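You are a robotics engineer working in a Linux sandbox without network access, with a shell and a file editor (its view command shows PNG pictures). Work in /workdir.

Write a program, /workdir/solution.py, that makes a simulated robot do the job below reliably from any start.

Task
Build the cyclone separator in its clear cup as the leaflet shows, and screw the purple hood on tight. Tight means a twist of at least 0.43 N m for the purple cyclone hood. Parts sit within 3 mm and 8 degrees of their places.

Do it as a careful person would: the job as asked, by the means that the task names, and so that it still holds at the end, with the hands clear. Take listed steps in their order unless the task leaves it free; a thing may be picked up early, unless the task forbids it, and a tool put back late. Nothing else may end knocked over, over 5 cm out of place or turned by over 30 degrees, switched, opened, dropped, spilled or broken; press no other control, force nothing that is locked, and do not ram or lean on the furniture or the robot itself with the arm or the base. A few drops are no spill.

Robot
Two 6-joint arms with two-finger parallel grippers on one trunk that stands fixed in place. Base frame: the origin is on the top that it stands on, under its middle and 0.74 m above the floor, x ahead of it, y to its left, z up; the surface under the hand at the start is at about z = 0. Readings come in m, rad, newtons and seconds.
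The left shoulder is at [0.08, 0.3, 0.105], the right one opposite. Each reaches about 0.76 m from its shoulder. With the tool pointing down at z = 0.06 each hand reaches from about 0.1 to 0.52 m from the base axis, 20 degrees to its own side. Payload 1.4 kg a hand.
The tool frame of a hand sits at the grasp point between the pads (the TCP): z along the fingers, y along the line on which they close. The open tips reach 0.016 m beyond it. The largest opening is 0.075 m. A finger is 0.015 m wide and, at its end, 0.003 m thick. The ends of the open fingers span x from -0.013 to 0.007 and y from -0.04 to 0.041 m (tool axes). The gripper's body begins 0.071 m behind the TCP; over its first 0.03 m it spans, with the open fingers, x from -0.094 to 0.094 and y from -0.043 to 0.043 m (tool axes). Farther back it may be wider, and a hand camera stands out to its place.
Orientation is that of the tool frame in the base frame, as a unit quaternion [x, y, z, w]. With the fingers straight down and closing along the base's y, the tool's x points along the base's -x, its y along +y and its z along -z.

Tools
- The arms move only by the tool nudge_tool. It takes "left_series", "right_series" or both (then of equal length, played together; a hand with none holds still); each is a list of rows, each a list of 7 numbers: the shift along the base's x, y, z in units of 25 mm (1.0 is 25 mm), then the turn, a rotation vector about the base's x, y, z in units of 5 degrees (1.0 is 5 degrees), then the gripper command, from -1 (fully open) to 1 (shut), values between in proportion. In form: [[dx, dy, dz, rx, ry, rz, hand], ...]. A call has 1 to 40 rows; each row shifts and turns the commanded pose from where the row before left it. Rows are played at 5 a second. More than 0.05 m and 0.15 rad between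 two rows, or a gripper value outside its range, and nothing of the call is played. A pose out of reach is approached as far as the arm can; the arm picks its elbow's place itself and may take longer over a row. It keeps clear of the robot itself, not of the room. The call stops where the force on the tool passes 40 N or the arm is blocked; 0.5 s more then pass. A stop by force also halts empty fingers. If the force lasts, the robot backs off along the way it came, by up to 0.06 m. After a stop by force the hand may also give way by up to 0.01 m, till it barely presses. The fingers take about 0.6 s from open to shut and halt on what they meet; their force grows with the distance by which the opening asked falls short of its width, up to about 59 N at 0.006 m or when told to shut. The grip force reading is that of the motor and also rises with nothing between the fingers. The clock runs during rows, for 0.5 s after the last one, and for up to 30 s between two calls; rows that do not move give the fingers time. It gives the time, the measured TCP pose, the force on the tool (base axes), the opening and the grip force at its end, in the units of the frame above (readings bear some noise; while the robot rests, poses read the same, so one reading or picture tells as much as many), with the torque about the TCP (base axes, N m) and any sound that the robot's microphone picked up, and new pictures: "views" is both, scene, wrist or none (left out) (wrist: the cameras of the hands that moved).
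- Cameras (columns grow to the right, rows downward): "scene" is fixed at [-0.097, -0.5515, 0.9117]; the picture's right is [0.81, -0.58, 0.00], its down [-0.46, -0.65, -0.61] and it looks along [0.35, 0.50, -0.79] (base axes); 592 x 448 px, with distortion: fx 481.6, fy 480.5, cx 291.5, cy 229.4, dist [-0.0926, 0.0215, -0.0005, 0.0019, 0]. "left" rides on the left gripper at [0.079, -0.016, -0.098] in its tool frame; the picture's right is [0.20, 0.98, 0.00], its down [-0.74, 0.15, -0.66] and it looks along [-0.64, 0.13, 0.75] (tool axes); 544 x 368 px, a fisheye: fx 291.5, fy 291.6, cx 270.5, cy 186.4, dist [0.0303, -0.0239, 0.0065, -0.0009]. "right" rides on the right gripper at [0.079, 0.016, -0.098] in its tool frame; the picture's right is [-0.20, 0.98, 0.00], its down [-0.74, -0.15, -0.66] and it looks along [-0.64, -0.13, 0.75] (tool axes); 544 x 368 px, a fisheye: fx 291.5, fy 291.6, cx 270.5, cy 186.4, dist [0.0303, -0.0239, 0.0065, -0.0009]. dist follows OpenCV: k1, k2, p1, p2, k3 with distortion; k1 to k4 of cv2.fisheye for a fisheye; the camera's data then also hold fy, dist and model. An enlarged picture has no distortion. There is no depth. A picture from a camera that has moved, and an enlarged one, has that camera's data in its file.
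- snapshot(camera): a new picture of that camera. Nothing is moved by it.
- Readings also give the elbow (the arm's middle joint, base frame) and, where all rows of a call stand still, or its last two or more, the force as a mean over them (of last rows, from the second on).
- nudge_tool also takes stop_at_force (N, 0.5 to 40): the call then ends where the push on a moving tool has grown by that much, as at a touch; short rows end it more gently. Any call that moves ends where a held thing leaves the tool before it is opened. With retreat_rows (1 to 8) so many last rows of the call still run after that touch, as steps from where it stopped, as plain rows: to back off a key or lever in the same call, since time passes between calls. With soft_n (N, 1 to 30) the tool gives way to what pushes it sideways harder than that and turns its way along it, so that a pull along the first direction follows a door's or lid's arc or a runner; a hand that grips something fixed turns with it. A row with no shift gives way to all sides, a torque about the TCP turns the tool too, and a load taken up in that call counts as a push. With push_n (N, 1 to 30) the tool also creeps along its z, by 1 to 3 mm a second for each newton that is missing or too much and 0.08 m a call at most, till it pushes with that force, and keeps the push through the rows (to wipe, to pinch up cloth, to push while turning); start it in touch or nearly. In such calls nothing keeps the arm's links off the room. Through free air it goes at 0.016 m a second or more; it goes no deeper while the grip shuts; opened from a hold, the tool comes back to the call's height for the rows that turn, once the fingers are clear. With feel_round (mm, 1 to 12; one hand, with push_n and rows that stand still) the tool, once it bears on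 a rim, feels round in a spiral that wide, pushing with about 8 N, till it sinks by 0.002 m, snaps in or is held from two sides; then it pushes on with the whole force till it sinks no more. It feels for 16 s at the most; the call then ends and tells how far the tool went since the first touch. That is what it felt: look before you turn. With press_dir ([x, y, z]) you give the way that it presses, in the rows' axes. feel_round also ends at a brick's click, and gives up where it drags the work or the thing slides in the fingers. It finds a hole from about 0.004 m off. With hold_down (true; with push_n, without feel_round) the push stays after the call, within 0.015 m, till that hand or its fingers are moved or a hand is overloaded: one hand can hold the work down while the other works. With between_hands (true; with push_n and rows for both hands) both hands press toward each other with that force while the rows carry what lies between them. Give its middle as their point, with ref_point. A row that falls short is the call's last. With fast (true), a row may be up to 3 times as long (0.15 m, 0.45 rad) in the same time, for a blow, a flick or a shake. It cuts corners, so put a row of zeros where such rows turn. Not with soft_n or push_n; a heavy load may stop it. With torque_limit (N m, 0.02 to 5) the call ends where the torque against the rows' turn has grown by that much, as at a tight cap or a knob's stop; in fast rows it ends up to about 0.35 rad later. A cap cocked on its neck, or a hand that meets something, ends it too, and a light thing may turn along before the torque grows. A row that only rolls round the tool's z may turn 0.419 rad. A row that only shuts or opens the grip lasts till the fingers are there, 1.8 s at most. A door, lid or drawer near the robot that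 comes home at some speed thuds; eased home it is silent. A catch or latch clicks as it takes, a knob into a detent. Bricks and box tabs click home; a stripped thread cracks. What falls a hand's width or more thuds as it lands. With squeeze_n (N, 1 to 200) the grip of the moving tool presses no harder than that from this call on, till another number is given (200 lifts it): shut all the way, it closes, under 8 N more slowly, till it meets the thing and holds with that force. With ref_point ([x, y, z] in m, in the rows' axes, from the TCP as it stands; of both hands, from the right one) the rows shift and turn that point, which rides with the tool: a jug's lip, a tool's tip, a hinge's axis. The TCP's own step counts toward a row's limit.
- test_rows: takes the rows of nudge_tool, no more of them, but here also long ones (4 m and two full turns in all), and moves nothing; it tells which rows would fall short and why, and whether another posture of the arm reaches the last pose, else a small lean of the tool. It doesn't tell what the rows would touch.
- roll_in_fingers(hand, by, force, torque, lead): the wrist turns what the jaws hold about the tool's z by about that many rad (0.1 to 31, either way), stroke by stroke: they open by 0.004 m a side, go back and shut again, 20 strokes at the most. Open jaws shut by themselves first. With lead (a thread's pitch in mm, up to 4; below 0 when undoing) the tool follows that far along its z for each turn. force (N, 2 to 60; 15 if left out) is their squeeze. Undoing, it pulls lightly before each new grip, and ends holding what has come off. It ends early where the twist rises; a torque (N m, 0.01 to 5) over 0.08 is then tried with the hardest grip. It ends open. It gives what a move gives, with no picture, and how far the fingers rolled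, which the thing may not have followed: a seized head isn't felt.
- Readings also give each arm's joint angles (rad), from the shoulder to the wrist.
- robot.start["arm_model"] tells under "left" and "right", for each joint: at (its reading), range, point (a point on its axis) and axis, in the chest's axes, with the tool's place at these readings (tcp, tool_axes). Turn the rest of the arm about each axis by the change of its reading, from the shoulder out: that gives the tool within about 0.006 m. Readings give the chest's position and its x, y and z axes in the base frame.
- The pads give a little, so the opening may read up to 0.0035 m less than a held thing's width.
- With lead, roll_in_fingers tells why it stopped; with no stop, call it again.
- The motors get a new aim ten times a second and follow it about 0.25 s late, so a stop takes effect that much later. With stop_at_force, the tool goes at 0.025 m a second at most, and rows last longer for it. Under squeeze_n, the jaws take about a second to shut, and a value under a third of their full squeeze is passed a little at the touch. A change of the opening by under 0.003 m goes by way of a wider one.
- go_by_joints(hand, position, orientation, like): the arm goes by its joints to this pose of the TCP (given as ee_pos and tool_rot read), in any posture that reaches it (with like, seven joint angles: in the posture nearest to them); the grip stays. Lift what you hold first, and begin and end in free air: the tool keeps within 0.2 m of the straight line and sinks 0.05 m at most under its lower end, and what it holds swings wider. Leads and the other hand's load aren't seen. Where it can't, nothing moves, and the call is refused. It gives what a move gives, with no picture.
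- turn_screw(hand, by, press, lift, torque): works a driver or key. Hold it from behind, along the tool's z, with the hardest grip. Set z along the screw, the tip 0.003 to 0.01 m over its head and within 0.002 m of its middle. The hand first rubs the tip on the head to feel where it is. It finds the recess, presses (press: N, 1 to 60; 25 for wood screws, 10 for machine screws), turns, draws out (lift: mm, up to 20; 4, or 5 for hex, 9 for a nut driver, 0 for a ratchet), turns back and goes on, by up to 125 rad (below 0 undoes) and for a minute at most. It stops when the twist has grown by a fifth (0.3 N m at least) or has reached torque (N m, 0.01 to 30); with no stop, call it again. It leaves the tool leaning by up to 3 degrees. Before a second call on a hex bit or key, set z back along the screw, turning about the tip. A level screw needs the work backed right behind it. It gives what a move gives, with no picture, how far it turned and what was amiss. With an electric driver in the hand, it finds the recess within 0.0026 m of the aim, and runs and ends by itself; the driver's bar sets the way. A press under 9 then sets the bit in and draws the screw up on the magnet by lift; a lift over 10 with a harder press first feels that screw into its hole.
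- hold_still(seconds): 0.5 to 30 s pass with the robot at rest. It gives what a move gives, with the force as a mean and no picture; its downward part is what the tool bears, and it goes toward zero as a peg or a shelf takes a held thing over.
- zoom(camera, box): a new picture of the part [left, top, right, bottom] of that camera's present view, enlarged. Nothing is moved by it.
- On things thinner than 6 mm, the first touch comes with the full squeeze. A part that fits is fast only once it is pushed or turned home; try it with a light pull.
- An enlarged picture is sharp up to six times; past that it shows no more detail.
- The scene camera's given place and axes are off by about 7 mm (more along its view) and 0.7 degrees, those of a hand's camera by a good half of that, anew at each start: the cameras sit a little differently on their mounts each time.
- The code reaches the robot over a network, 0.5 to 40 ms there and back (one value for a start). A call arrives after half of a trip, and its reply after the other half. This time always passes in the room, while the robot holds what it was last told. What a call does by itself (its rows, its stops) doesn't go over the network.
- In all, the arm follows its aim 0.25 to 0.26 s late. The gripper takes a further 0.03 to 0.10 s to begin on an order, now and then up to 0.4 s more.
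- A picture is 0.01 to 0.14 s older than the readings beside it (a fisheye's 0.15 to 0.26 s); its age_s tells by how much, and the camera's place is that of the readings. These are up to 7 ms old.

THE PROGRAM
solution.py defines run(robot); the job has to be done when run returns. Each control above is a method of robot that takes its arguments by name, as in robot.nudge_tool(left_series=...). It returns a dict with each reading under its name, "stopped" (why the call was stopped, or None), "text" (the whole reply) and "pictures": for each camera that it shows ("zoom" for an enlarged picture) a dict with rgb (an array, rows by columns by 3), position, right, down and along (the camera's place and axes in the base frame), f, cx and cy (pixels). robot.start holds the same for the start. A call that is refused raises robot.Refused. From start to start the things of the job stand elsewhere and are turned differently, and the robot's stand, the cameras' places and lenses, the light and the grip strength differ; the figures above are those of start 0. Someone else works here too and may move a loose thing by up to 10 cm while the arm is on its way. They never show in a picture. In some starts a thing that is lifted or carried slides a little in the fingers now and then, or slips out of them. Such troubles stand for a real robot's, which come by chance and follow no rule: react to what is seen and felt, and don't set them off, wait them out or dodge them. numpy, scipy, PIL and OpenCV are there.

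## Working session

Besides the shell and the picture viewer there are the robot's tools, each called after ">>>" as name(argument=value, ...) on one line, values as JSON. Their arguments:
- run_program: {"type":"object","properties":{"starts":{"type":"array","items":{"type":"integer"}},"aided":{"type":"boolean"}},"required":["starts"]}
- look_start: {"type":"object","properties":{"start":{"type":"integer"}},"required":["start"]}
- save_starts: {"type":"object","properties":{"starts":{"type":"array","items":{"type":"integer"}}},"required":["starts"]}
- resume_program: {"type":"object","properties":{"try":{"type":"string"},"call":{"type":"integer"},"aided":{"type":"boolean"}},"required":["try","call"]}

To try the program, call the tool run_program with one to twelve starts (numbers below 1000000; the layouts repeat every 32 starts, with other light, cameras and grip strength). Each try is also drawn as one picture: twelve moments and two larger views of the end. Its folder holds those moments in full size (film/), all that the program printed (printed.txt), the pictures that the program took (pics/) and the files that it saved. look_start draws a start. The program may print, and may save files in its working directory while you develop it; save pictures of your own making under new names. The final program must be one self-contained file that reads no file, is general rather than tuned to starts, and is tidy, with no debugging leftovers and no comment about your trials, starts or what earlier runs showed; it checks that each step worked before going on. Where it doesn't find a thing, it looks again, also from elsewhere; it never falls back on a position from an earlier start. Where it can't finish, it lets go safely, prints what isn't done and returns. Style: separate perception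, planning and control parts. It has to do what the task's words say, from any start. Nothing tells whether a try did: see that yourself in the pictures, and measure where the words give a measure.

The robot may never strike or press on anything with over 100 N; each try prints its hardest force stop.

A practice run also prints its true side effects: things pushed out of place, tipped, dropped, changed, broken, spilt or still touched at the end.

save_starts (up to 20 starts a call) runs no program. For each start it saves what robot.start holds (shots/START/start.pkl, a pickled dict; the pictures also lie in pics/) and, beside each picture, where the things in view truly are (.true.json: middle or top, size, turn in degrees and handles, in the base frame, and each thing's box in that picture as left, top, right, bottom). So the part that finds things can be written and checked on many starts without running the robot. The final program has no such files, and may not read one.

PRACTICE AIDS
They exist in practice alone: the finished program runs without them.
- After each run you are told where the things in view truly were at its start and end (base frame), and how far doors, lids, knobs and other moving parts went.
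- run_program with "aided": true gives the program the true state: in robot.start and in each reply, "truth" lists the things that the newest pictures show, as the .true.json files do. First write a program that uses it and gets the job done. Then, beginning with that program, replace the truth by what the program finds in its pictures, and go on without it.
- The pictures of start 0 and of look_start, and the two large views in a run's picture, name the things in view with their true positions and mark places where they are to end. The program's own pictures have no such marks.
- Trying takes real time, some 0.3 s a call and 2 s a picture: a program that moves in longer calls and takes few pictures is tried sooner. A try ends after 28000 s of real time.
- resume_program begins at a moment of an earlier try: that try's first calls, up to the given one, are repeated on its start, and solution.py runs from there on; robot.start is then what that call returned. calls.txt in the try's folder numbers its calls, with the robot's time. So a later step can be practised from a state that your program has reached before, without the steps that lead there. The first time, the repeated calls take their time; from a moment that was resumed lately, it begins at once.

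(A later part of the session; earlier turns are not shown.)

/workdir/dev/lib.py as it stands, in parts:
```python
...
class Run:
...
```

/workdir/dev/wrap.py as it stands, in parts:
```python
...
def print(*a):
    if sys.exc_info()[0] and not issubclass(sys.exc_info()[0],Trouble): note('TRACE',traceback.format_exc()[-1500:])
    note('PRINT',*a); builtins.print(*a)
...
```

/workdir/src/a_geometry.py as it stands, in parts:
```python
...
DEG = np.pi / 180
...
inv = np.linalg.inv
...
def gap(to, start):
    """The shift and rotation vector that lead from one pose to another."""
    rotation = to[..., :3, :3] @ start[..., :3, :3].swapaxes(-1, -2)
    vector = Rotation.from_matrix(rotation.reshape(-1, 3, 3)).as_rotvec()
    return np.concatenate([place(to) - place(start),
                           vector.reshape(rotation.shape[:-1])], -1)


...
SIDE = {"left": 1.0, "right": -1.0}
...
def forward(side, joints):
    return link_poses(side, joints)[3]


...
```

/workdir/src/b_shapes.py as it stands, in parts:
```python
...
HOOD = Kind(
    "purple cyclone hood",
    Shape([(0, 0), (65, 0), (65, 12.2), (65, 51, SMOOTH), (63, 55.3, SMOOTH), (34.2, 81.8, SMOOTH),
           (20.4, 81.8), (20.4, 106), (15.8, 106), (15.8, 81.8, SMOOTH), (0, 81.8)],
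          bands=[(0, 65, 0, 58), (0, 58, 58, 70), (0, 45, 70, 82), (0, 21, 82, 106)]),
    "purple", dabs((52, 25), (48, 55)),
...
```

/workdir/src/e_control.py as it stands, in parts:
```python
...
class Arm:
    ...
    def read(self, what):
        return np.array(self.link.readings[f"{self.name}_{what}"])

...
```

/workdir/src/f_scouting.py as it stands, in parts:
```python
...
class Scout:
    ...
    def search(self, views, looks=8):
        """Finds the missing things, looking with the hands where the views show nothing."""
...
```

```bash
cd /workdir
sed -n '/^def gap/,/^class ArmModel/p' src/a_geometry.py | head -150
cat > dev/stiff.py <<'E'
"""joint stiffness from the logged aims, readings and forces"""
exec(open('/workdir/dev/lib.py').read())
import re
def jac(side,q):
    T=forward(side,q); return np.stack([gap(forward(side,q+1e-5*e),T)/1e-5 for e in np.eye(6)],-1)
data=[]
for d in sorted(glob.glob('/workdir/runs/047_start*')):
    R=Run('47.'+d.split('start')[-1]); M=R.moves
    lines=[l for l in open(d+'/notes.txt') if re.search(r' [lr] v0\.\d\dT? at',l)]
    assert len(lines)==len(M)
    for m,l in zip(M,lines):
        F=np.array(re.search(r'F \[([^\]]*)\]',l).group(1).split(),float); mz=float(re.search(r'Mz (\S+)',l).group(1))
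        data.append(dict(m,F=F,mz=mz,J=jac(SIDE[m['arm']],m['q']),run=d[-4:]))
pickle.dump(data,open('/tmp/stiff.pkl','wb'))
for name,sel in (('all',lambda m:True),('touch',lambda m:m['touching']),('screw',lambda m:m['touching'] and m['speed']==0.2 and m['load']==HOOD.name),('free',lambda m:not m['touching'] and not m['load'])):
    D=[m for m in data if sel(m) and abs(m['q'][4])>0.3 and np.linalg.cond(m['J'])<200]
    A=np.vstack([np.c_[inv(m['J']).T*(m['q']-m['aim']),inv(m['J']).T*np.sign(m['trend'])*DEG,inv(m['J']).T*DEG][[0,1,2,5]]*np.c_[[1,1,1,15]] for m in D]); b=np.concatenate([np.r_[m['F'],15*m['mz']] for m in D])
    for cols in (6,12,18):
        x=np.linalg.lstsq(A[:,:cols],b,rcond=None)[0]; print(name,len(D),'K',x[:6].round(1),'rest',x[6:].round(1),'rms %.2f of %.2f'%((A[:,:cols]@x-b).std(),b.std()))
E
python3 dev/stiff.py
```

```text
def gap(to, start):
    """The shift and rotation vector that lead from one pose to another."""
    rotation = to[..., :3, :3] @ start[..., :3, :3].swapaxes(-1, -2)
    vector = Rotation.from_matrix(rotation.reshape(-1, 3, 3)).as_rotvec()
    return np.concatenate([place(to) - place(start),
                           vector.reshape(rotation.shape[:-1])], -1)


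def line(start, end, count=8):
    """Poses evenly spaced on the straight way, both ends included."""
    steps = np.linspace(0, 1, count)[:, None] * gap(end, start)
    return twist(steps, place(start)) @ start


def tilt(pose):
    return np.arccos(np.clip(pose[..., 2, 2], -1, 1))


def heading(pose):
    return np.arctan2(pose[1, 0] - pose[0, 1], pose[0, 0] + pose[1, 1])


def levelled(pose, height=0.0):
    return shift(*place(pose)[:2], height) @ rz(heading(pose))


def wrap(angle, period=2 * np.pi):
    return (angle + period / 2) % period - period / 2


def grid(*axes):
    """All combinations of the values, as one flat array for each axis."""
    return [values.ravel() for values in np.meshgrid(*axes, indexing="ij")]


def span(limit, step):
    count = round(limit / step)
    return np.arange(-count, count + 1) * step


# =============================================================================
# Geometry: the arms
# =============================================================================

SIDE = {"left": 1.0, "right": -1.0}
BASE = np.array([0.06, 0.30, 0.105])
SHOULDER, UPPER_ARM, FOREARM, WRIST, CRANK = 0.02, 0.264, 0.2523, 0.074, 0.2402
FLANGE_TO_TCP = shift(0.044, 0, 0.1663)
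JOINT_LOW = np.array([-2.58, -1.535, 0.55, -1.5359, 0.035, -2.059])     # the elbow stays bent
JOINT_HIGH = np.array([3.019, 2.059, 3.054, 1.5359, 3.1067, 2.059])
SAG = np.array([(0, 0.4, 0, 0, 0, 0), (0, 0.25, 0.2, 0, 0, 0), (0, 0.07, 0.07, 0.65, 0, 0)]) * DEG
FULL_OPENING = 0.075
DOWN = np.diag([-1.0, 1.0, -1.0, 1.0])


def pointing(yaw, pitch, roll=0.0):
    """The tool facing along yaw, its fingers pitched outward from straight down."""
    return rz(yaw) @ ry(-pitch) @ rx(roll) @ DOWN


def link_poses(side, joints):
    """Poses of the upper arm, the forearm, the wrist link and the tool."""
    q = np.moveaxis(joints, -1, 0)
    upper = shift(*BASE * (1, side, 1)) @ rz(-side * q[0]) @ shift(SHOULDER) @ ry(q[1])
    fore = upper @ shift(z=UPPER_ARM) @ ry(q[2] - CRANK)
    wrist = fore @ shift(z=FOREARM) @ ry(q[3] + CRANK)
    flange = wrist @ shift(z=WRIST) @ rx(-side * (q[4] - np.pi / 2)) @ rz(-side * q[5])
    return upper, fore, wrist, flange @ FLANGE_TO_TCP


def forward(side, joints):
    return link_poses(side, joints)[3]


def backward(side, tool):
    """The joint angles for tool poses; NaN where they are too far away."""
    x, y, z = np.moveaxis(place(tool @ inv(FLANGE_TO_TCP)) - BASE * (1, side, 1), -1, 0)
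    azimuth = np.arctan2(y, x)
    local = rz(-azimuth) @ tool
    sway = -np.arcsin(np.clip(local[..., 1, 2], -1, 1))
    slope = np.arctan2(local[..., 0, 2], local[..., 2, 2]) % (2 * np.pi)
    rest = rx(-sway) @ ry(-slope) @ local
    roll = np.arctan2(rest[..., 1, 0], rest[..., 0, 0])
    out = np.hypot(x, y) - SHOULDER - WRIST * np.sin(slope)
    up = z - WRIST * np.cos(slope)
    cosine = (out ** 2 + up ** 2 - UPPER_ARM ** 2 - FOREARM ** 2) / (2 * UPPER_ARM * FOREARM)
    bend = np.arccos(np.where(np.abs(cosine) < 1, cosine, np.nan))
    lean = np.arctan2(out, up) - np.arctan2(FOREARM * np.sin(bend),
                                            UPPER_ARM + FOREARM * np.cos(bend))
    return np.stack([-side * azimuth, lean, bend + CRANK, slope - lean - bend - CRANK,
                     np.pi / 2 - side * sway, -side * roll], -1)


def joint_room(joints):
    """The least distance to a joint limit; negative where there is no solution."""
    room = np.minimum(joints - JOINT_LOW, JOINT_HIGH - joints).min(-1)
    return np.nan_to_num(room, nan=-1.0)


def sag(joints):
    """How far the three lifting joints give under the arm's own weight."""
    levers = np.sin(np.cumsum(joints[..., 1:4], -1) - (0, CRANK, 0))
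    return levers @ SAG


class ArmModel:
all 2861 K [ 2.2  6.5 11.5 -1.1  3.7  2.2] rest [] rms 1.29 of 1.48
all 2861 K [-5.2  3.1  5.8  0.7  5.7  2.2] rest [-5.1 -2.8 -7.   2.3  1.2  0.4] rms 1.25 of 1.48
all 2861 K [-4.8  1.4  6.9 -1.2  5.5  2.4] rest [ -5.   -4.1  -6.5   2.6   1.3   0.4  -0.6 -10.1  -7.4   1.4  -0.6   0.2] rms 1.20 of 1.48
touch 757 K [-0.1 10.1 15.9  4.1  8.1  2.2] rest [] rms 1.76 of 2.11
touch 757 K [-8.4 11.3 10.9 11.7 10.   2.9] rest [-7.4  2.1 -8.4 10.5  3.1  0.7] rms 1.71 of 2.11
touch 757 K [-7.1  5.8  9.8  5.6  7.2  4.2] rest [ -6.7  -2.8  -8.2  13.8   1.8   0.6  -1.6 -25.5 -18.6   7.5   0.6   0.2] rms 1.47 of 2.11
screw 305 K [-0.5 16.  30.1 -2.   8.1  2.6] rest [] rms 2.04 of 2.68
screw 305 K [-9.  23.8 30.4  9.2  9.   4.6] rest [-10.7  10.4  -6.4  16.3   7.   -0.8] rms 1.92 of 2.68
screw 305 K [-7.3  0.5 17.6 -3.5  8.4  5.2] rest [-13.   -3.3  -7.7   0.1   7.3   1.8   3.2 -46.6 -31.5  10.8 -11.    6.5] rms 1.32 of 2.68
free 988 K [ 2.2  5.1  7.8 -3.   1.6  0.9] rest [] rms 0.83 of 0.95
free 988 K [-1.1  2.5  1.7 -4.2  1.7  0.1] rest [-3.1 -2.8 -6.6 -0.9  0.4 -0.5] rms 0.75 of 0.95
free 988 K [-1.3  2.3  1.4 -3.7  1.7  0.3] rest [-3.4 -2.7 -6.5 -1.1  0.4 -0.5  0.3  1.1  2.8  2.  -0.6 -0.1] rms 0.74 of 0.95
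```

```bash
cd /workdir && cmp solution.py old/final_052.py && echo same && ls && wc -l src/*.py
```

```text
same
__pycache__
build.sh
dev
dump.py
mk.sh
mont.py
notes.sh
old
pics
runs
shots
show.py
solution.py
src
start0
   232 src/a_geometry.py
   342 src/b_shapes.py
   327 src/c1_views.py
   337 src/c2_finding.py
   411 src/d_planning.py
   247 src/e_control.py
   437 src/f_scouting.py
   242 src/g_job.py
  2575 total
```

```bash
cd /workdir && cat dev/stages.py && python3 dev/stages.py 52 /tmp/s1.png 352 353 354 355 356 357 && python3 dev/stages.py 52 /tmp/s2.png 358 359 360 361 362 363
```

```text
"""montage of the last inspection close-ups of clean runs: stages.py RUN OUT starts..."""
import sys, json, glob, os, numpy as np, cv2
run, out, starts = sys.argv[1], sys.argv[2], sys.argv[3:]
rows=[]
for s in starts:
    d=f'/workdir/runs/{int(run):03d}_start{s}/pics'
    fs=sorted(glob.glob(d+'/*_zoom.png'), key=lambda f:int(os.path.basename(f).split('_')[0]))
    sizes=[cv2.imread(f).shape[:2] for f in fs]
    hand=[sz==(544,544) or sz[0]==sz[1] for sz in sizes]
    num=[int(os.path.basename(f).split('_')[0]) for f in fs]
    ins=[i for i in range(len(fs)) if hand[i] and (i+1==len(fs) or not hand[i+1])]
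    ims=[]
    for i in ins[-4:]:
        im=cv2.resize(cv2.imread(fs[i]),(200,200),interpolation=cv2.INTER_AREA)
        cv2.putText(im,f'{s}:{num[i]}',(4,18),0,0.6,(0,0,255),2); ims.append(im)
    rows.append(np.hstack(ims))
h=(len(rows)+1)//2; rows+=[rows[0]*0]*(2*h-len(rows)); cv2.imwrite(out,np.hstack([np.vstack(rows[:h]),np.vstack(rows[h:])]))
```

View /tmp/s1.png

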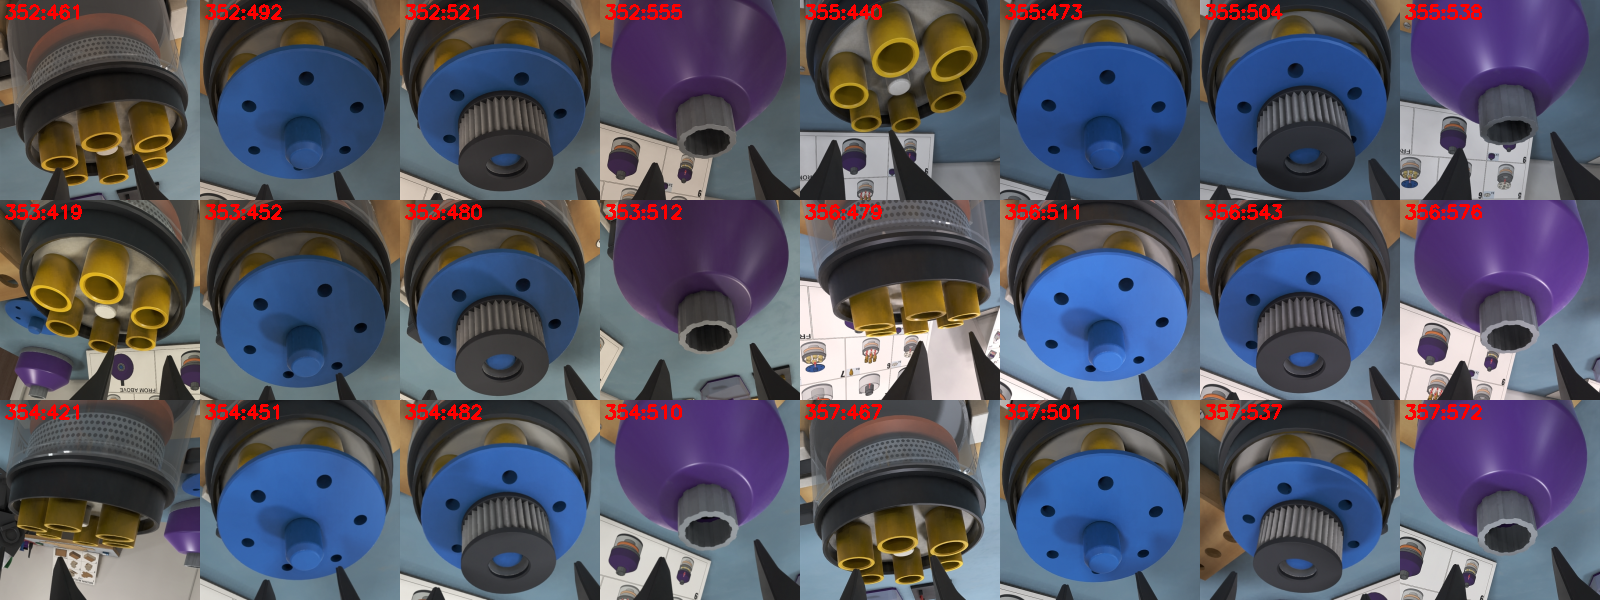

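View /tmp/s2.png

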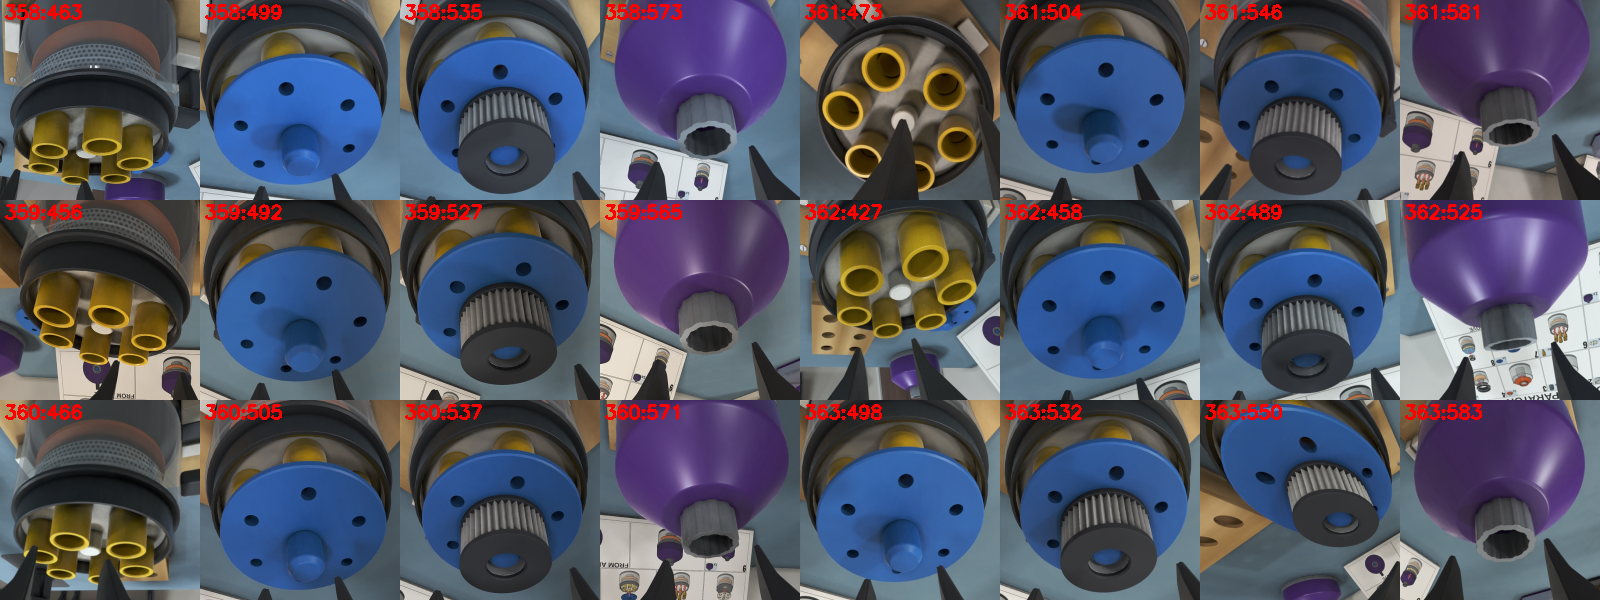

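```bash
cd /workdir && cat src/g_job.py
```

```text
# =============================================================================
# The job: building
# =============================================================================

ATTEMPTS = 12           # at each step
REFUSALS = 32           # ways of getting at a part that are tried in one attempt
CREEP = 0.07            # how far the soft arm stretches, for the depth to which it presses
STALLED = 0.0045        # a part that stays this much higher than its aim has caught on something
WIGGLE = np.vstack([circle(2 * MM, 5, -0.003), (0, 0, -0.003)])
NUDGES = np.array([(0, 0), (0, 0), (1.5, 0), (-1.5, 0), (0, 1.5), (0, -1.5)]) * MM
DRAW_IN = 0.0025        # keeps the arm that presses on the hood from rocking the cup outward
TIGHT_TWIST = 0.58      # N m over the twist of free running; 0.43 is asked for
THREAD_STIFFNESS = 0.028 / DEG
LEAST_TURN, MOST_TURN = 270 * DEG, 1000 * DEG


class Screwing:
    """Turns the hood on its thread, stroke by stroke, and keeps count."""

    def __init__(self, hood):
        self.hood, self.turned, self.moments = hood, 0.0, []

    @property
    def lacking(self):
        """How much twist is still to come; the readings include the joints' friction."""
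        if not self.moments:
            return TIGHT_TWIST
        return TIGHT_TWIST + np.clip(np.median(self.moments[:12]), 0, 0.3) - self.moments[-1]

    def tools(self, grips):
        """Tool poses for grips on the hood, at the height that it has now come down to."""
        return shift(z=-THREAD_LEAD * self.turned) @ shift(*place(self.hood.pose)) @ grips

    def tighten(self, arm, stroke):
        """Clockwise strokes till the twist says that the hood is tight."""
        pressing = shift(z=-PRESS) @ shift(*-DRAW_IN * outward(arm.model, self.hood.pose))
        while self.lacking > 0.03:
            if self.turned > MOST_TURN:
                raise Trouble("it does not get tight")
            arm.grip(self.hood)
            angle, end = 0.0, STROKE_STEP * (len(stroke) - 1)
            while self.lacking > 0.03 and angle < end - DEG:
                step = min(np.clip(self.lacking / THREAD_STIFFNESS, 3 * DEG, 20 * DEG), end - angle)
                way = self.tools(rz(-angle - step * np.r_[0.5, 1]) @ stroke[0])
                arm.straight(pressing @ way, TRAVEL, touching=True)
                if not arm.holds(HOOD):
                    raise Trouble("the fingers have slipped off")
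                angle, self.turned = angle + step, self.turned + step
                self.moments.append(arm.read("moment")[2])
            arm.let_go(openings(HOOD)[0])
            if self.lacking > 0.03:
                arm.straight(self.tools(stroke[::-4]), TRAVEL)

    def undo(self, arm, stroke):
        """Strokes the other way, till the hood is off its thread."""
        for _ in range(int(self.turned / (STROKE_STEP * (len(stroke) - 1)) + 1.5)):
            arm.straight(self.tools(stroke[::4]), TRAVEL)
            arm.grip(self.hood)
            self.turned = max(0, self.turned - STROKE_STEP * (len(stroke) - 1))
            arm.straight(self.tools(stroke[::-4]), CARRY, touching=True)
            arm.let_go(openings(HOOD)[0])


class Job:
    def __init__(self, robot):
        link = Link(robot)
        self.arms = {name: Arm(link, name) for name in SIDE}
        self.bench = Bench()
        self.mover = Mover(self.arms, self.bench)
        self.eyes = Eyes(link, self.arms, self.bench)
        self.scout = Scout(self.arms, self.bench, self.eyes, self.mover)
        self.screwing, self.tight = None, False

    def run(self):
        """Takes the leaflet's steps in their order; one that fails is tried again."""
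        self.mover.rise()
        self.scout.survey()
        attempts = Counter()
        while not self.tight:
            to_do = self.bench.to_do
            kind = to_do[0] if to_do else HOOD
            attempts[len(to_do)] += 1
            if attempts[len(to_do)] == 1:
                for arm in self.arms.values():
                    arm.setbacks.clear()
            if attempts[len(to_do)] > ATTEMPTS:
                raise Trouble(f"too many attempts with the {kind.name} have failed")
            try:
                self.build_in(kind) if to_do else self.screw_tight()
            except MISHAPS as trouble:
                print(f"The {kind.name}: {trouble}.")
                self.recover()

    def build_in(self, kind):
        """Makes one move with a part of this kind: into its seat, or to a stopover."""
        built = len(self.bench.assembly)
        self.scout.update(kind)
        if len(self.bench.assembly) > built:
            return
        arm, move = self.go_for(kind)
        try:
            self.pick(arm, move)
            self.put(arm, move.spot)
        except MISHAPS:
            arm.setbacks.append(arm.goal)
            raise

    def go_for(self, kind):
        """Chooses a move that the robot accepts, and brings the hand before the part."""
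        things = self.bench.loose(kind)
        if not things:
            raise Trouble("it was not found")
        things = [thing for thing in things if self.bench.over_cup(thing)] or things
        planner = MovePlanner(self.mover.spaces())
        for _ in range(REFUSALS):
            thing, seat = planner.match(things, self.bench.seats(kind))
            move = planner.first_move(thing, seat, self.bench.stopovers(thing, thing.pose))
            arm = self.arms[move.hand]
            if move.cost == np.inf:
                break
            if self.mover.approach(arm, move.tool @ BACK_OFF, move.tool, openings(kind)[0]):
                return arm, move
        raise Trouble("neither hand can get at it")

    def pick(self, arm, move):
        self.scout.confirm(arm, move.thing)
        way = [move.tool @ shift(z=-0.035), move.tool]
        if not arm.accepts(arm.corners_through([arm.tool, *way])):
            raise OutOfReach(f"the {arm.name} arm cannot reach it")
        arm.straight(way, APPROACH)
        arm.settle(move.tool, PAD, 1.8 * MM)
        arm.grip(move.thing)
        self.bench.redone[move.thing.kind] += self.bench.over_cup(move.thing)
        height = lift_height(self.mover.space(arm), move.thing, move.thing.pose)
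        arm.straight([shift(z=height) @ arm.tool], APPROACH)
        self.scout.check_grip(arm)

    def carry(self, arm, spot):
        """Brings the held part over the spot, turned as suits the arm best."""
        thing, space = arm.load.thing, self.mover.space(arm)
        options = rz(np.arange(0, 2 * np.pi - DEG, spot.period or 3 * DEG)) @ inv(arm.load.pose)
        costs = place_cost(space, thing, spot, options)
        for _ in range(REFUSALS // 4 if np.isfinite(costs.min()) else 0):
            grip = options[(costs + space.aversion(spot.pose @ options)).argmin()]
            over = over_spot(arm.model, thing.kind, spot, grip)
            if self.mover.approach(arm, over, spot.pose @ grip):
                return
        raise Trouble("it cannot be put there as it is held")

    def put(self, arm, spot):
        """Puts the held part at the spot, and looks whether it sits there."""
        thing = arm.load.thing
        self.carry(arm, spot)
        target = spot.pose
        for nudge in NUDGES:
            above = shift(z=spot.entry + LOOK_ABOVE) @ tool_for(arm, target, spot.period)
            arm.straight([above], APPROACH)
            self.scout.check_grip(arm)
            target, _ = self.scout.apparent(arm, spot, arm.held)
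            if self.lower(arm, spot, shift(*nudge) @ target):
                break
        else:
            raise Trouble("it does not go in")
        thing.pose = spot.pose @ inv(target) @ arm.held.pose
        arm.let_go(openings(thing.kind)[1])
        self.mover.back_off(arm)
        self.bench.lose(thing)
        found = self.scout.inspect(arm, thing, spot)
        if not found or found.fixed != spot.final:
            raise Trouble("it is not seen to sit right")
        self.bench.things.append(found)

    def lower(self, arm, spot, target):
        """Lowers the held part onto the target; whether it went all the way."""
        tool = tool_for(arm, target, spot.period)
        tool = shift(*-CREEP * spot.depth * outward(arm.model, tool)) @ tool
        poised = shift(z=spot.entry + 0.003) @ tool
        arm.straight([poised], INSERT)
        arm.settle(poised, place(arm.load.pose), 1.2 * MM)
        rest = max(spot.entry - 0.009 + spot.depth, 0)
        for height in np.linspace(0, rest, int(rest / 0.02 + 1.9))[::-1] - spot.depth:
            for way in (shift(z=[height]), shift(*WIGGLE.T) @ shift(z=height)):
                arm.straight(way @ tool, INSERT, touching=True)
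                if place(arm.held.pose)[2] - place(target)[2] < max(height, 0) + STALLED:
                    break
            else:
                return False
        tolerance = (0.6 if spot.depth == TOUCH else 1.2) * MM
        arm.settle(shift(z=-TOUCH) @ tool, place(arm.load.pose), tolerance)
        return True

    def screw_tight(self):
        """Screws the hood tight; if it jams on the way, frees it to be put on anew."""
        screwing = self.screwing = self.screwing or Screwing(self.bench.assembly[-1])
        hand, stroke = screwing_stroke(self.mover.spaces(), screwing.hood)
        if hand is None:
            raise Trouble("neither hand can turn it")
        arm, start = self.arms[hand], screwing.tools(stroke[0])
        if not self.mover.approach(arm, start @ BACK_OFF, start, openings(HOOD)[0]):
            raise Trouble(f"the {hand} arm cannot reach it")
        arm.straight([start], APPROACH)
        screwing.tighten(arm, stroke)
        if screwing.turned < LEAST_TURN:
            screwing.undo(arm, stroke)
            screwing.hood.fixed, self.screwing = False, None
            raise Trouble("it jams before it is down")
        self.tight = True
        self.mover.back_off(arm)

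    def recover(self):
        """After a trouble: puts down what is still held, and draws the hand back."""
        arm = self.mover.active
        if not arm:
            return
        thing = arm.load and arm.load.thing
        if thing and not thing.fixed:
            for spot in [*self.bench.stopovers(thing, arm.held.pose), Spot(thing.pose)]:
                with suppress(*MISHAPS):
                    if arm.holds(thing.kind):
                        return self.put(arm, spot)
            if arm.load:
                thing.pose = arm.held.pose
                self.bench.lose(thing)
        with suppress(*MISHAPS):
            arm.let_go(min(max(arm.opening, arm.width + 0.011), FULL_OPENING))
            self.mover.back_off(arm)


def run(robot):
    job = Job(robot)
    try:
        job.run()
    except MISHAPS as trouble:
        parts = [f"the {kind.name}" for kind in dict.fromkeys(job.bench.to_do)]
        print(f"Stopped: {trouble}. Not done: {', '.join([*parts, 'screwing the hood tight'])}.")
    try:
        if job.mover.active:
            job.mover.park(job.mover.active)
    except MISHAPS as trouble:
        print(f"The hand could not be parked: {trouble}.")
```

```bash
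cd /workdir && cat src/e_control.py
```

```text
# =============================================================================
# Control: one arm
# =============================================================================

FRICTION_LAG = np.array([0.3, 0.75, 0.5, 0.45, 0.3, 0.3]) * DEG
BACKLASH = np.array([0.175, 0, 0, 0, 0, 0]) * DEG
TRAVEL, CARRY, APPROACH, INSERT = 0.2, 0.15, 0.06, 0.03     # metres a second
ROW_UNITS = np.repeat([25 * MM, 5 * DEG], 3)
MOST_ROWS = 40
EACH = np.arange(6)


class Link:
    """The robot and its latest readings."""

    def __init__(self, robot):
        self.robot, self.readings = robot, dict(robot.start)

    def call(self, control, **arguments):
        try:
            reply = getattr(self.robot, control)(**arguments)
        except self.robot.Refused as refusal:
            raise Trouble(f"{control} was refused: {refusal}") from None
        self.readings.update(reply)
        return reply


class Arm:
    """Moves one arm through joint angles, making up for the lag of its soft joints."""

    def __init__(self, link, name):
        self.link, self.name, self.side = link, name, SIDE[name]
        self.aim = self.readout
        self.trend = np.zeros(6, int)                       # the way each joint last turned
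        self.lags = np.outer((0, 1, -1), FRICTION_LAG)      # one row for each trend
        self.opening, self.load = FULL_OPENING, None
        self.goal, self.setbacks = None, []                 # tool poses: at work, and failed at
        self.home, self.parking = self.readout, parkings(self.side)[0]
        camera = reported_pose(link.readings["pictures"][name])
        tool = shift(*self.read("ee_pos"))
        tool[:3, :3] = Rotation.from_quat(self.read("tool_rot")).as_matrix()
        self.calibration = Calibration(ArmModel(self.side, inv(tool) @ camera))

    def read(self, what):
        return np.array(self.link.readings[f"{self.name}_{what}"])

    @property
    def readout(self):
        return np.delete(self.read("joint angles"), 2)

    @property
    def joints(self):
        return self.readout - self.trend * BACKLASH

    @property
    def model(self):
        return self.calibration.model

    @property
    def tool(self):
        return self.model.tool(self.joints)

    @property
    def width(self):
        return float(self.read("gripper_width"))

    @property
    def held(self):
        """The part in the fingers, where it now is."""
        return self.load.thing.at(self.tool @ self.load.pose)

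    def series(self, aims):
        poses = forward(self.side, np.vstack([self.aim, aims]))
        fingers = np.full(len(aims), 1 - 2 * self.opening / FULL_OPENING)
        rows = np.c_[gap(poses[1:], poses[:-1]) / ROW_UNITS, fingers]
        return {f"{self.name}_series": rows.tolist()}

    def accepts(self, corners):
        """Whether the robot itself would let the arm move through these joint angles."""
        aims = self.aims_along(corners, TRAVEL)[0]
        aims = aims[::-(len(aims) // MOST_ROWS + 1)][::-1]
        return "every row is in reach" in self.link.call("test_rows", **self.series(aims))["text"]

    def corners_through(self, tools):
        """Joint angles along the straight lines between the tool poses."""
        corners = self.model.solve(np.vstack([line(a, b)[1:] for a, b in zip(tools, tools[1:])]))
        if joint_room(corners).min() < -0.01:
            raise OutOfReach(f"the {self.name} arm cannot reach that far")
        return corners

    def play(self, aims, **options):
        aims = np.vstack([self.aim, aims])
        parts = (efforts(self.model, aims) / 0.044).astype(int) + 1
        aims = np.vstack([np.linspace(a, b, n + 1)[1:] for a, b, n in zip(aims, aims[1:], parts)])
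        for first in range(0, len(aims), MOST_ROWS):
            batch = aims[first:first + MOST_ROWS]
            stopped = self.link.call("nudge_tool", **self.series(batch), **options)["stopped"]
            self.aim = self.readout if stopped else batch[-1]
            if stopped:
                raise Trouble(f"the {self.name} arm was stopped: {stopped}")

    def reset_aim(self):
        """Makes the robot's commanded pose the present one, from which rows then count."""
        aim = self.readout
        tool = forward(self.side, aim)
        self.link.call("go_by_joints", hand=self.name, position=place(tool).tolist(),
                       orientation=Rotation.from_matrix(tool[:3, :3]).as_quat().tolist(),
                       like=self.read("joint angles").tolist())
        self.aim = aim

    def aims_along(self, corners, speed):
        """Aims that run ahead of each joint that has to turn; the last trend; which ones turn."""
        reached, trend = self.joints, self.trend
        aim = self.readout + np.clip(self.aim - self.readout, self.lags[-1], self.lags[1])
        aims, driven = [], np.zeros(6, bool)
        for joints in timed(self.model, np.vstack([reached, corners]), speed)[1:]:
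            ahead = joints - reached
            turns = (np.abs(ahead) > 0.1 * DEG) | (driven & (ahead * trend > 0))
            trend = np.where(turns, np.sign(ahead), trend).astype(int)
            reached, driven = np.where(turns, joints, reached), driven | turns
            aim = np.where(turns, joints + trend * BACKLASH + self.lags[trend, EACH], aim)
            aims.append(aim)
        return aims, trend, driven

    def follow(self, corners, speed, touching=False):
        """Moves through the joint angles; in free air it checks the result and learns the lags."""
        aims, self.trend, driven = self.aims_along(corners, speed)
        self.play(aims + aims[-1:] * (speed > INSERT))
        if touching:
            return
        if efforts(self.model, np.array([self.joints, corners[-1]]))[0] > 0.024:
            self.reset_aim()
            raise Trouble(f"the {self.name} arm fell short")
        surprise = np.clip(self.aim - self.readout - self.lags[self.trend, EACH], -DEG, DEG)
        self.lags[self.trend, EACH] += 0.5 * driven * surprise
        self.lags[-self.trend, EACH] += 0.2 * driven * surprise

    def straight(self, tools, speed, touching=False):
        """Moves the tool in straight lines through the poses."""
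        self.follow(self.corners_through([self.tool, *tools]), speed, touching)

    def settle(self, tool, point, tolerance):
        """Corrects the tool till a point on it is within the tolerance, seen from above.

        The joints move in small jerks, so the tolerance grows from try to try.
        """
        for allowed in tolerance * 1.2 ** np.arange(7):
            if norm((apply(self.tool, point[None]) - apply(tool, point[None]))[0, :2]) < allowed:
                break
            self.straight([tool], INSERT)

    def set_fingers(self, opening, **options):
        self.opening = opening
        self.play([self.aim] * 3, **options)

    def holds(self, kind):
        return self.opening == 0 and abs(self.width / MM - kind.width) < kind.slack

    def grip(self, thing):
        self.set_fingers(0.0, squeeze_n=thing.kind.squeeze)
        if not self.holds(thing.kind):
            raise Trouble(f"the fingers closed to {self.width / MM:.0f} mm")
        pose = inv(self.tool) @ thing.pose
        across = np.cross((0, 1, 0), pose[:3, 2])       # the pads turn its axis square to them
        squaring = np.r_[0, 0, 0, across / norm(across) * np.arcsin(pose[1, 2])]
        self.load = Load(thing, twist(squaring, PAD) @ pose)

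    def let_go(self, opening):
        """Stops pressing, then opens the fingers."""
        self.play([self.readout])
        self.load = None
        self.set_fingers(opening)


# =============================================================================
# Control: the hands' ways over the bench
# =============================================================================

TALLEST_PART = 0.11


class Mover:
    """Brings one hand at a time from posture to posture, while the other is parked."""

    def __init__(self, arms, bench):
        self.arms, self.bench, self.active = arms, bench, None

    def space(self, arm, high=False):
        """What the arm has to avoid; high also keeps it above parts that are not known."""
        other, = (other for other in self.arms.values() if other is not arm)
        return Space(arm.model, self.bench.obstacles, arm_balls(other.model, other.parking),
                     TALLEST_PART if high else 0.0, arm.setbacks)

    def spaces(self):
        return {name: self.space(arm) for name, arm in self.arms.items() if arm.calibration.done}

    def rise(self):
        """Lifts both hands from where they start, and parks them."""
        for arm in self.arms.values():
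            up = shift(z=0.015) @ arm.tool
            leaning = shift(*place(up)[:2], 0.2) @ pointing(0, 25 * DEG)
            arm.follow(arm.model.solve(np.array([up, leaning])), CARRY, touching=True)
            arm.reset_aim()
            self.park(arm)

    def travel(self, arm, end, opening=None, then=None):
        """Moves the arm to the joint angles, provided that it can then go on to a tool pose."""
        if joint_room(end) < 0:
            raise OutOfReach(f"the {arm.name} arm cannot reach that far")
        if self.active not in (None, arm):
            self.park(self.active)
        if opening not in (None, arm.opening):
            arm.set_fingers(opening)
        width = max(arm.opening, arm.width)
        space = self.space(arm, high=bool(self.bench.missing()))
        if space.clearance(np.array([arm.joints, end]), width, arm.load).min() < TIGHT:
            space = self.space(arm)
        onward = [] if then is None else arm.corners_through([arm.model.tool(end), then])
        for way in routes(space, arm.joints, end, width, arm.load):
            if arm.accepts([*way[1:], *onward]):
                self.active = arm
                arm.follow(way[1:], CARRY if arm.load else TRAVEL)
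                return
        raise OutOfReach(f"no free way was found for the {arm.name} arm")

    def approach(self, arm, near, goal, opening=None):
        """Travels to a tool pose near the goal; if the arm cannot, it shuns that goal from now."""
        arm.goal = goal
        try:
            self.travel(arm, arm.model.solve(near), opening, then=goal)
        except OutOfReach:
            arm.setbacks += [goal, goal]
            return False
        return True

    def park(self, arm):
        if np.abs(arm.joints - arm.parking).max() > 3 * DEG:
            self.travel(arm, arm.parking)
        self.active = None

    def back_off(self, arm):
        """Draws the hand back along its fingers, or else upward, as far as it can."""
        tools = np.array([arm.tool @ BACK_OFF, shift(z=0.045) @ arm.tool, shift(z=0.02) @ arm.tool])
        for tool in tools[joint_room(arm.model.solve(tools)) > 0][:1]:
            arm.straight([tool], APPROACH)
```

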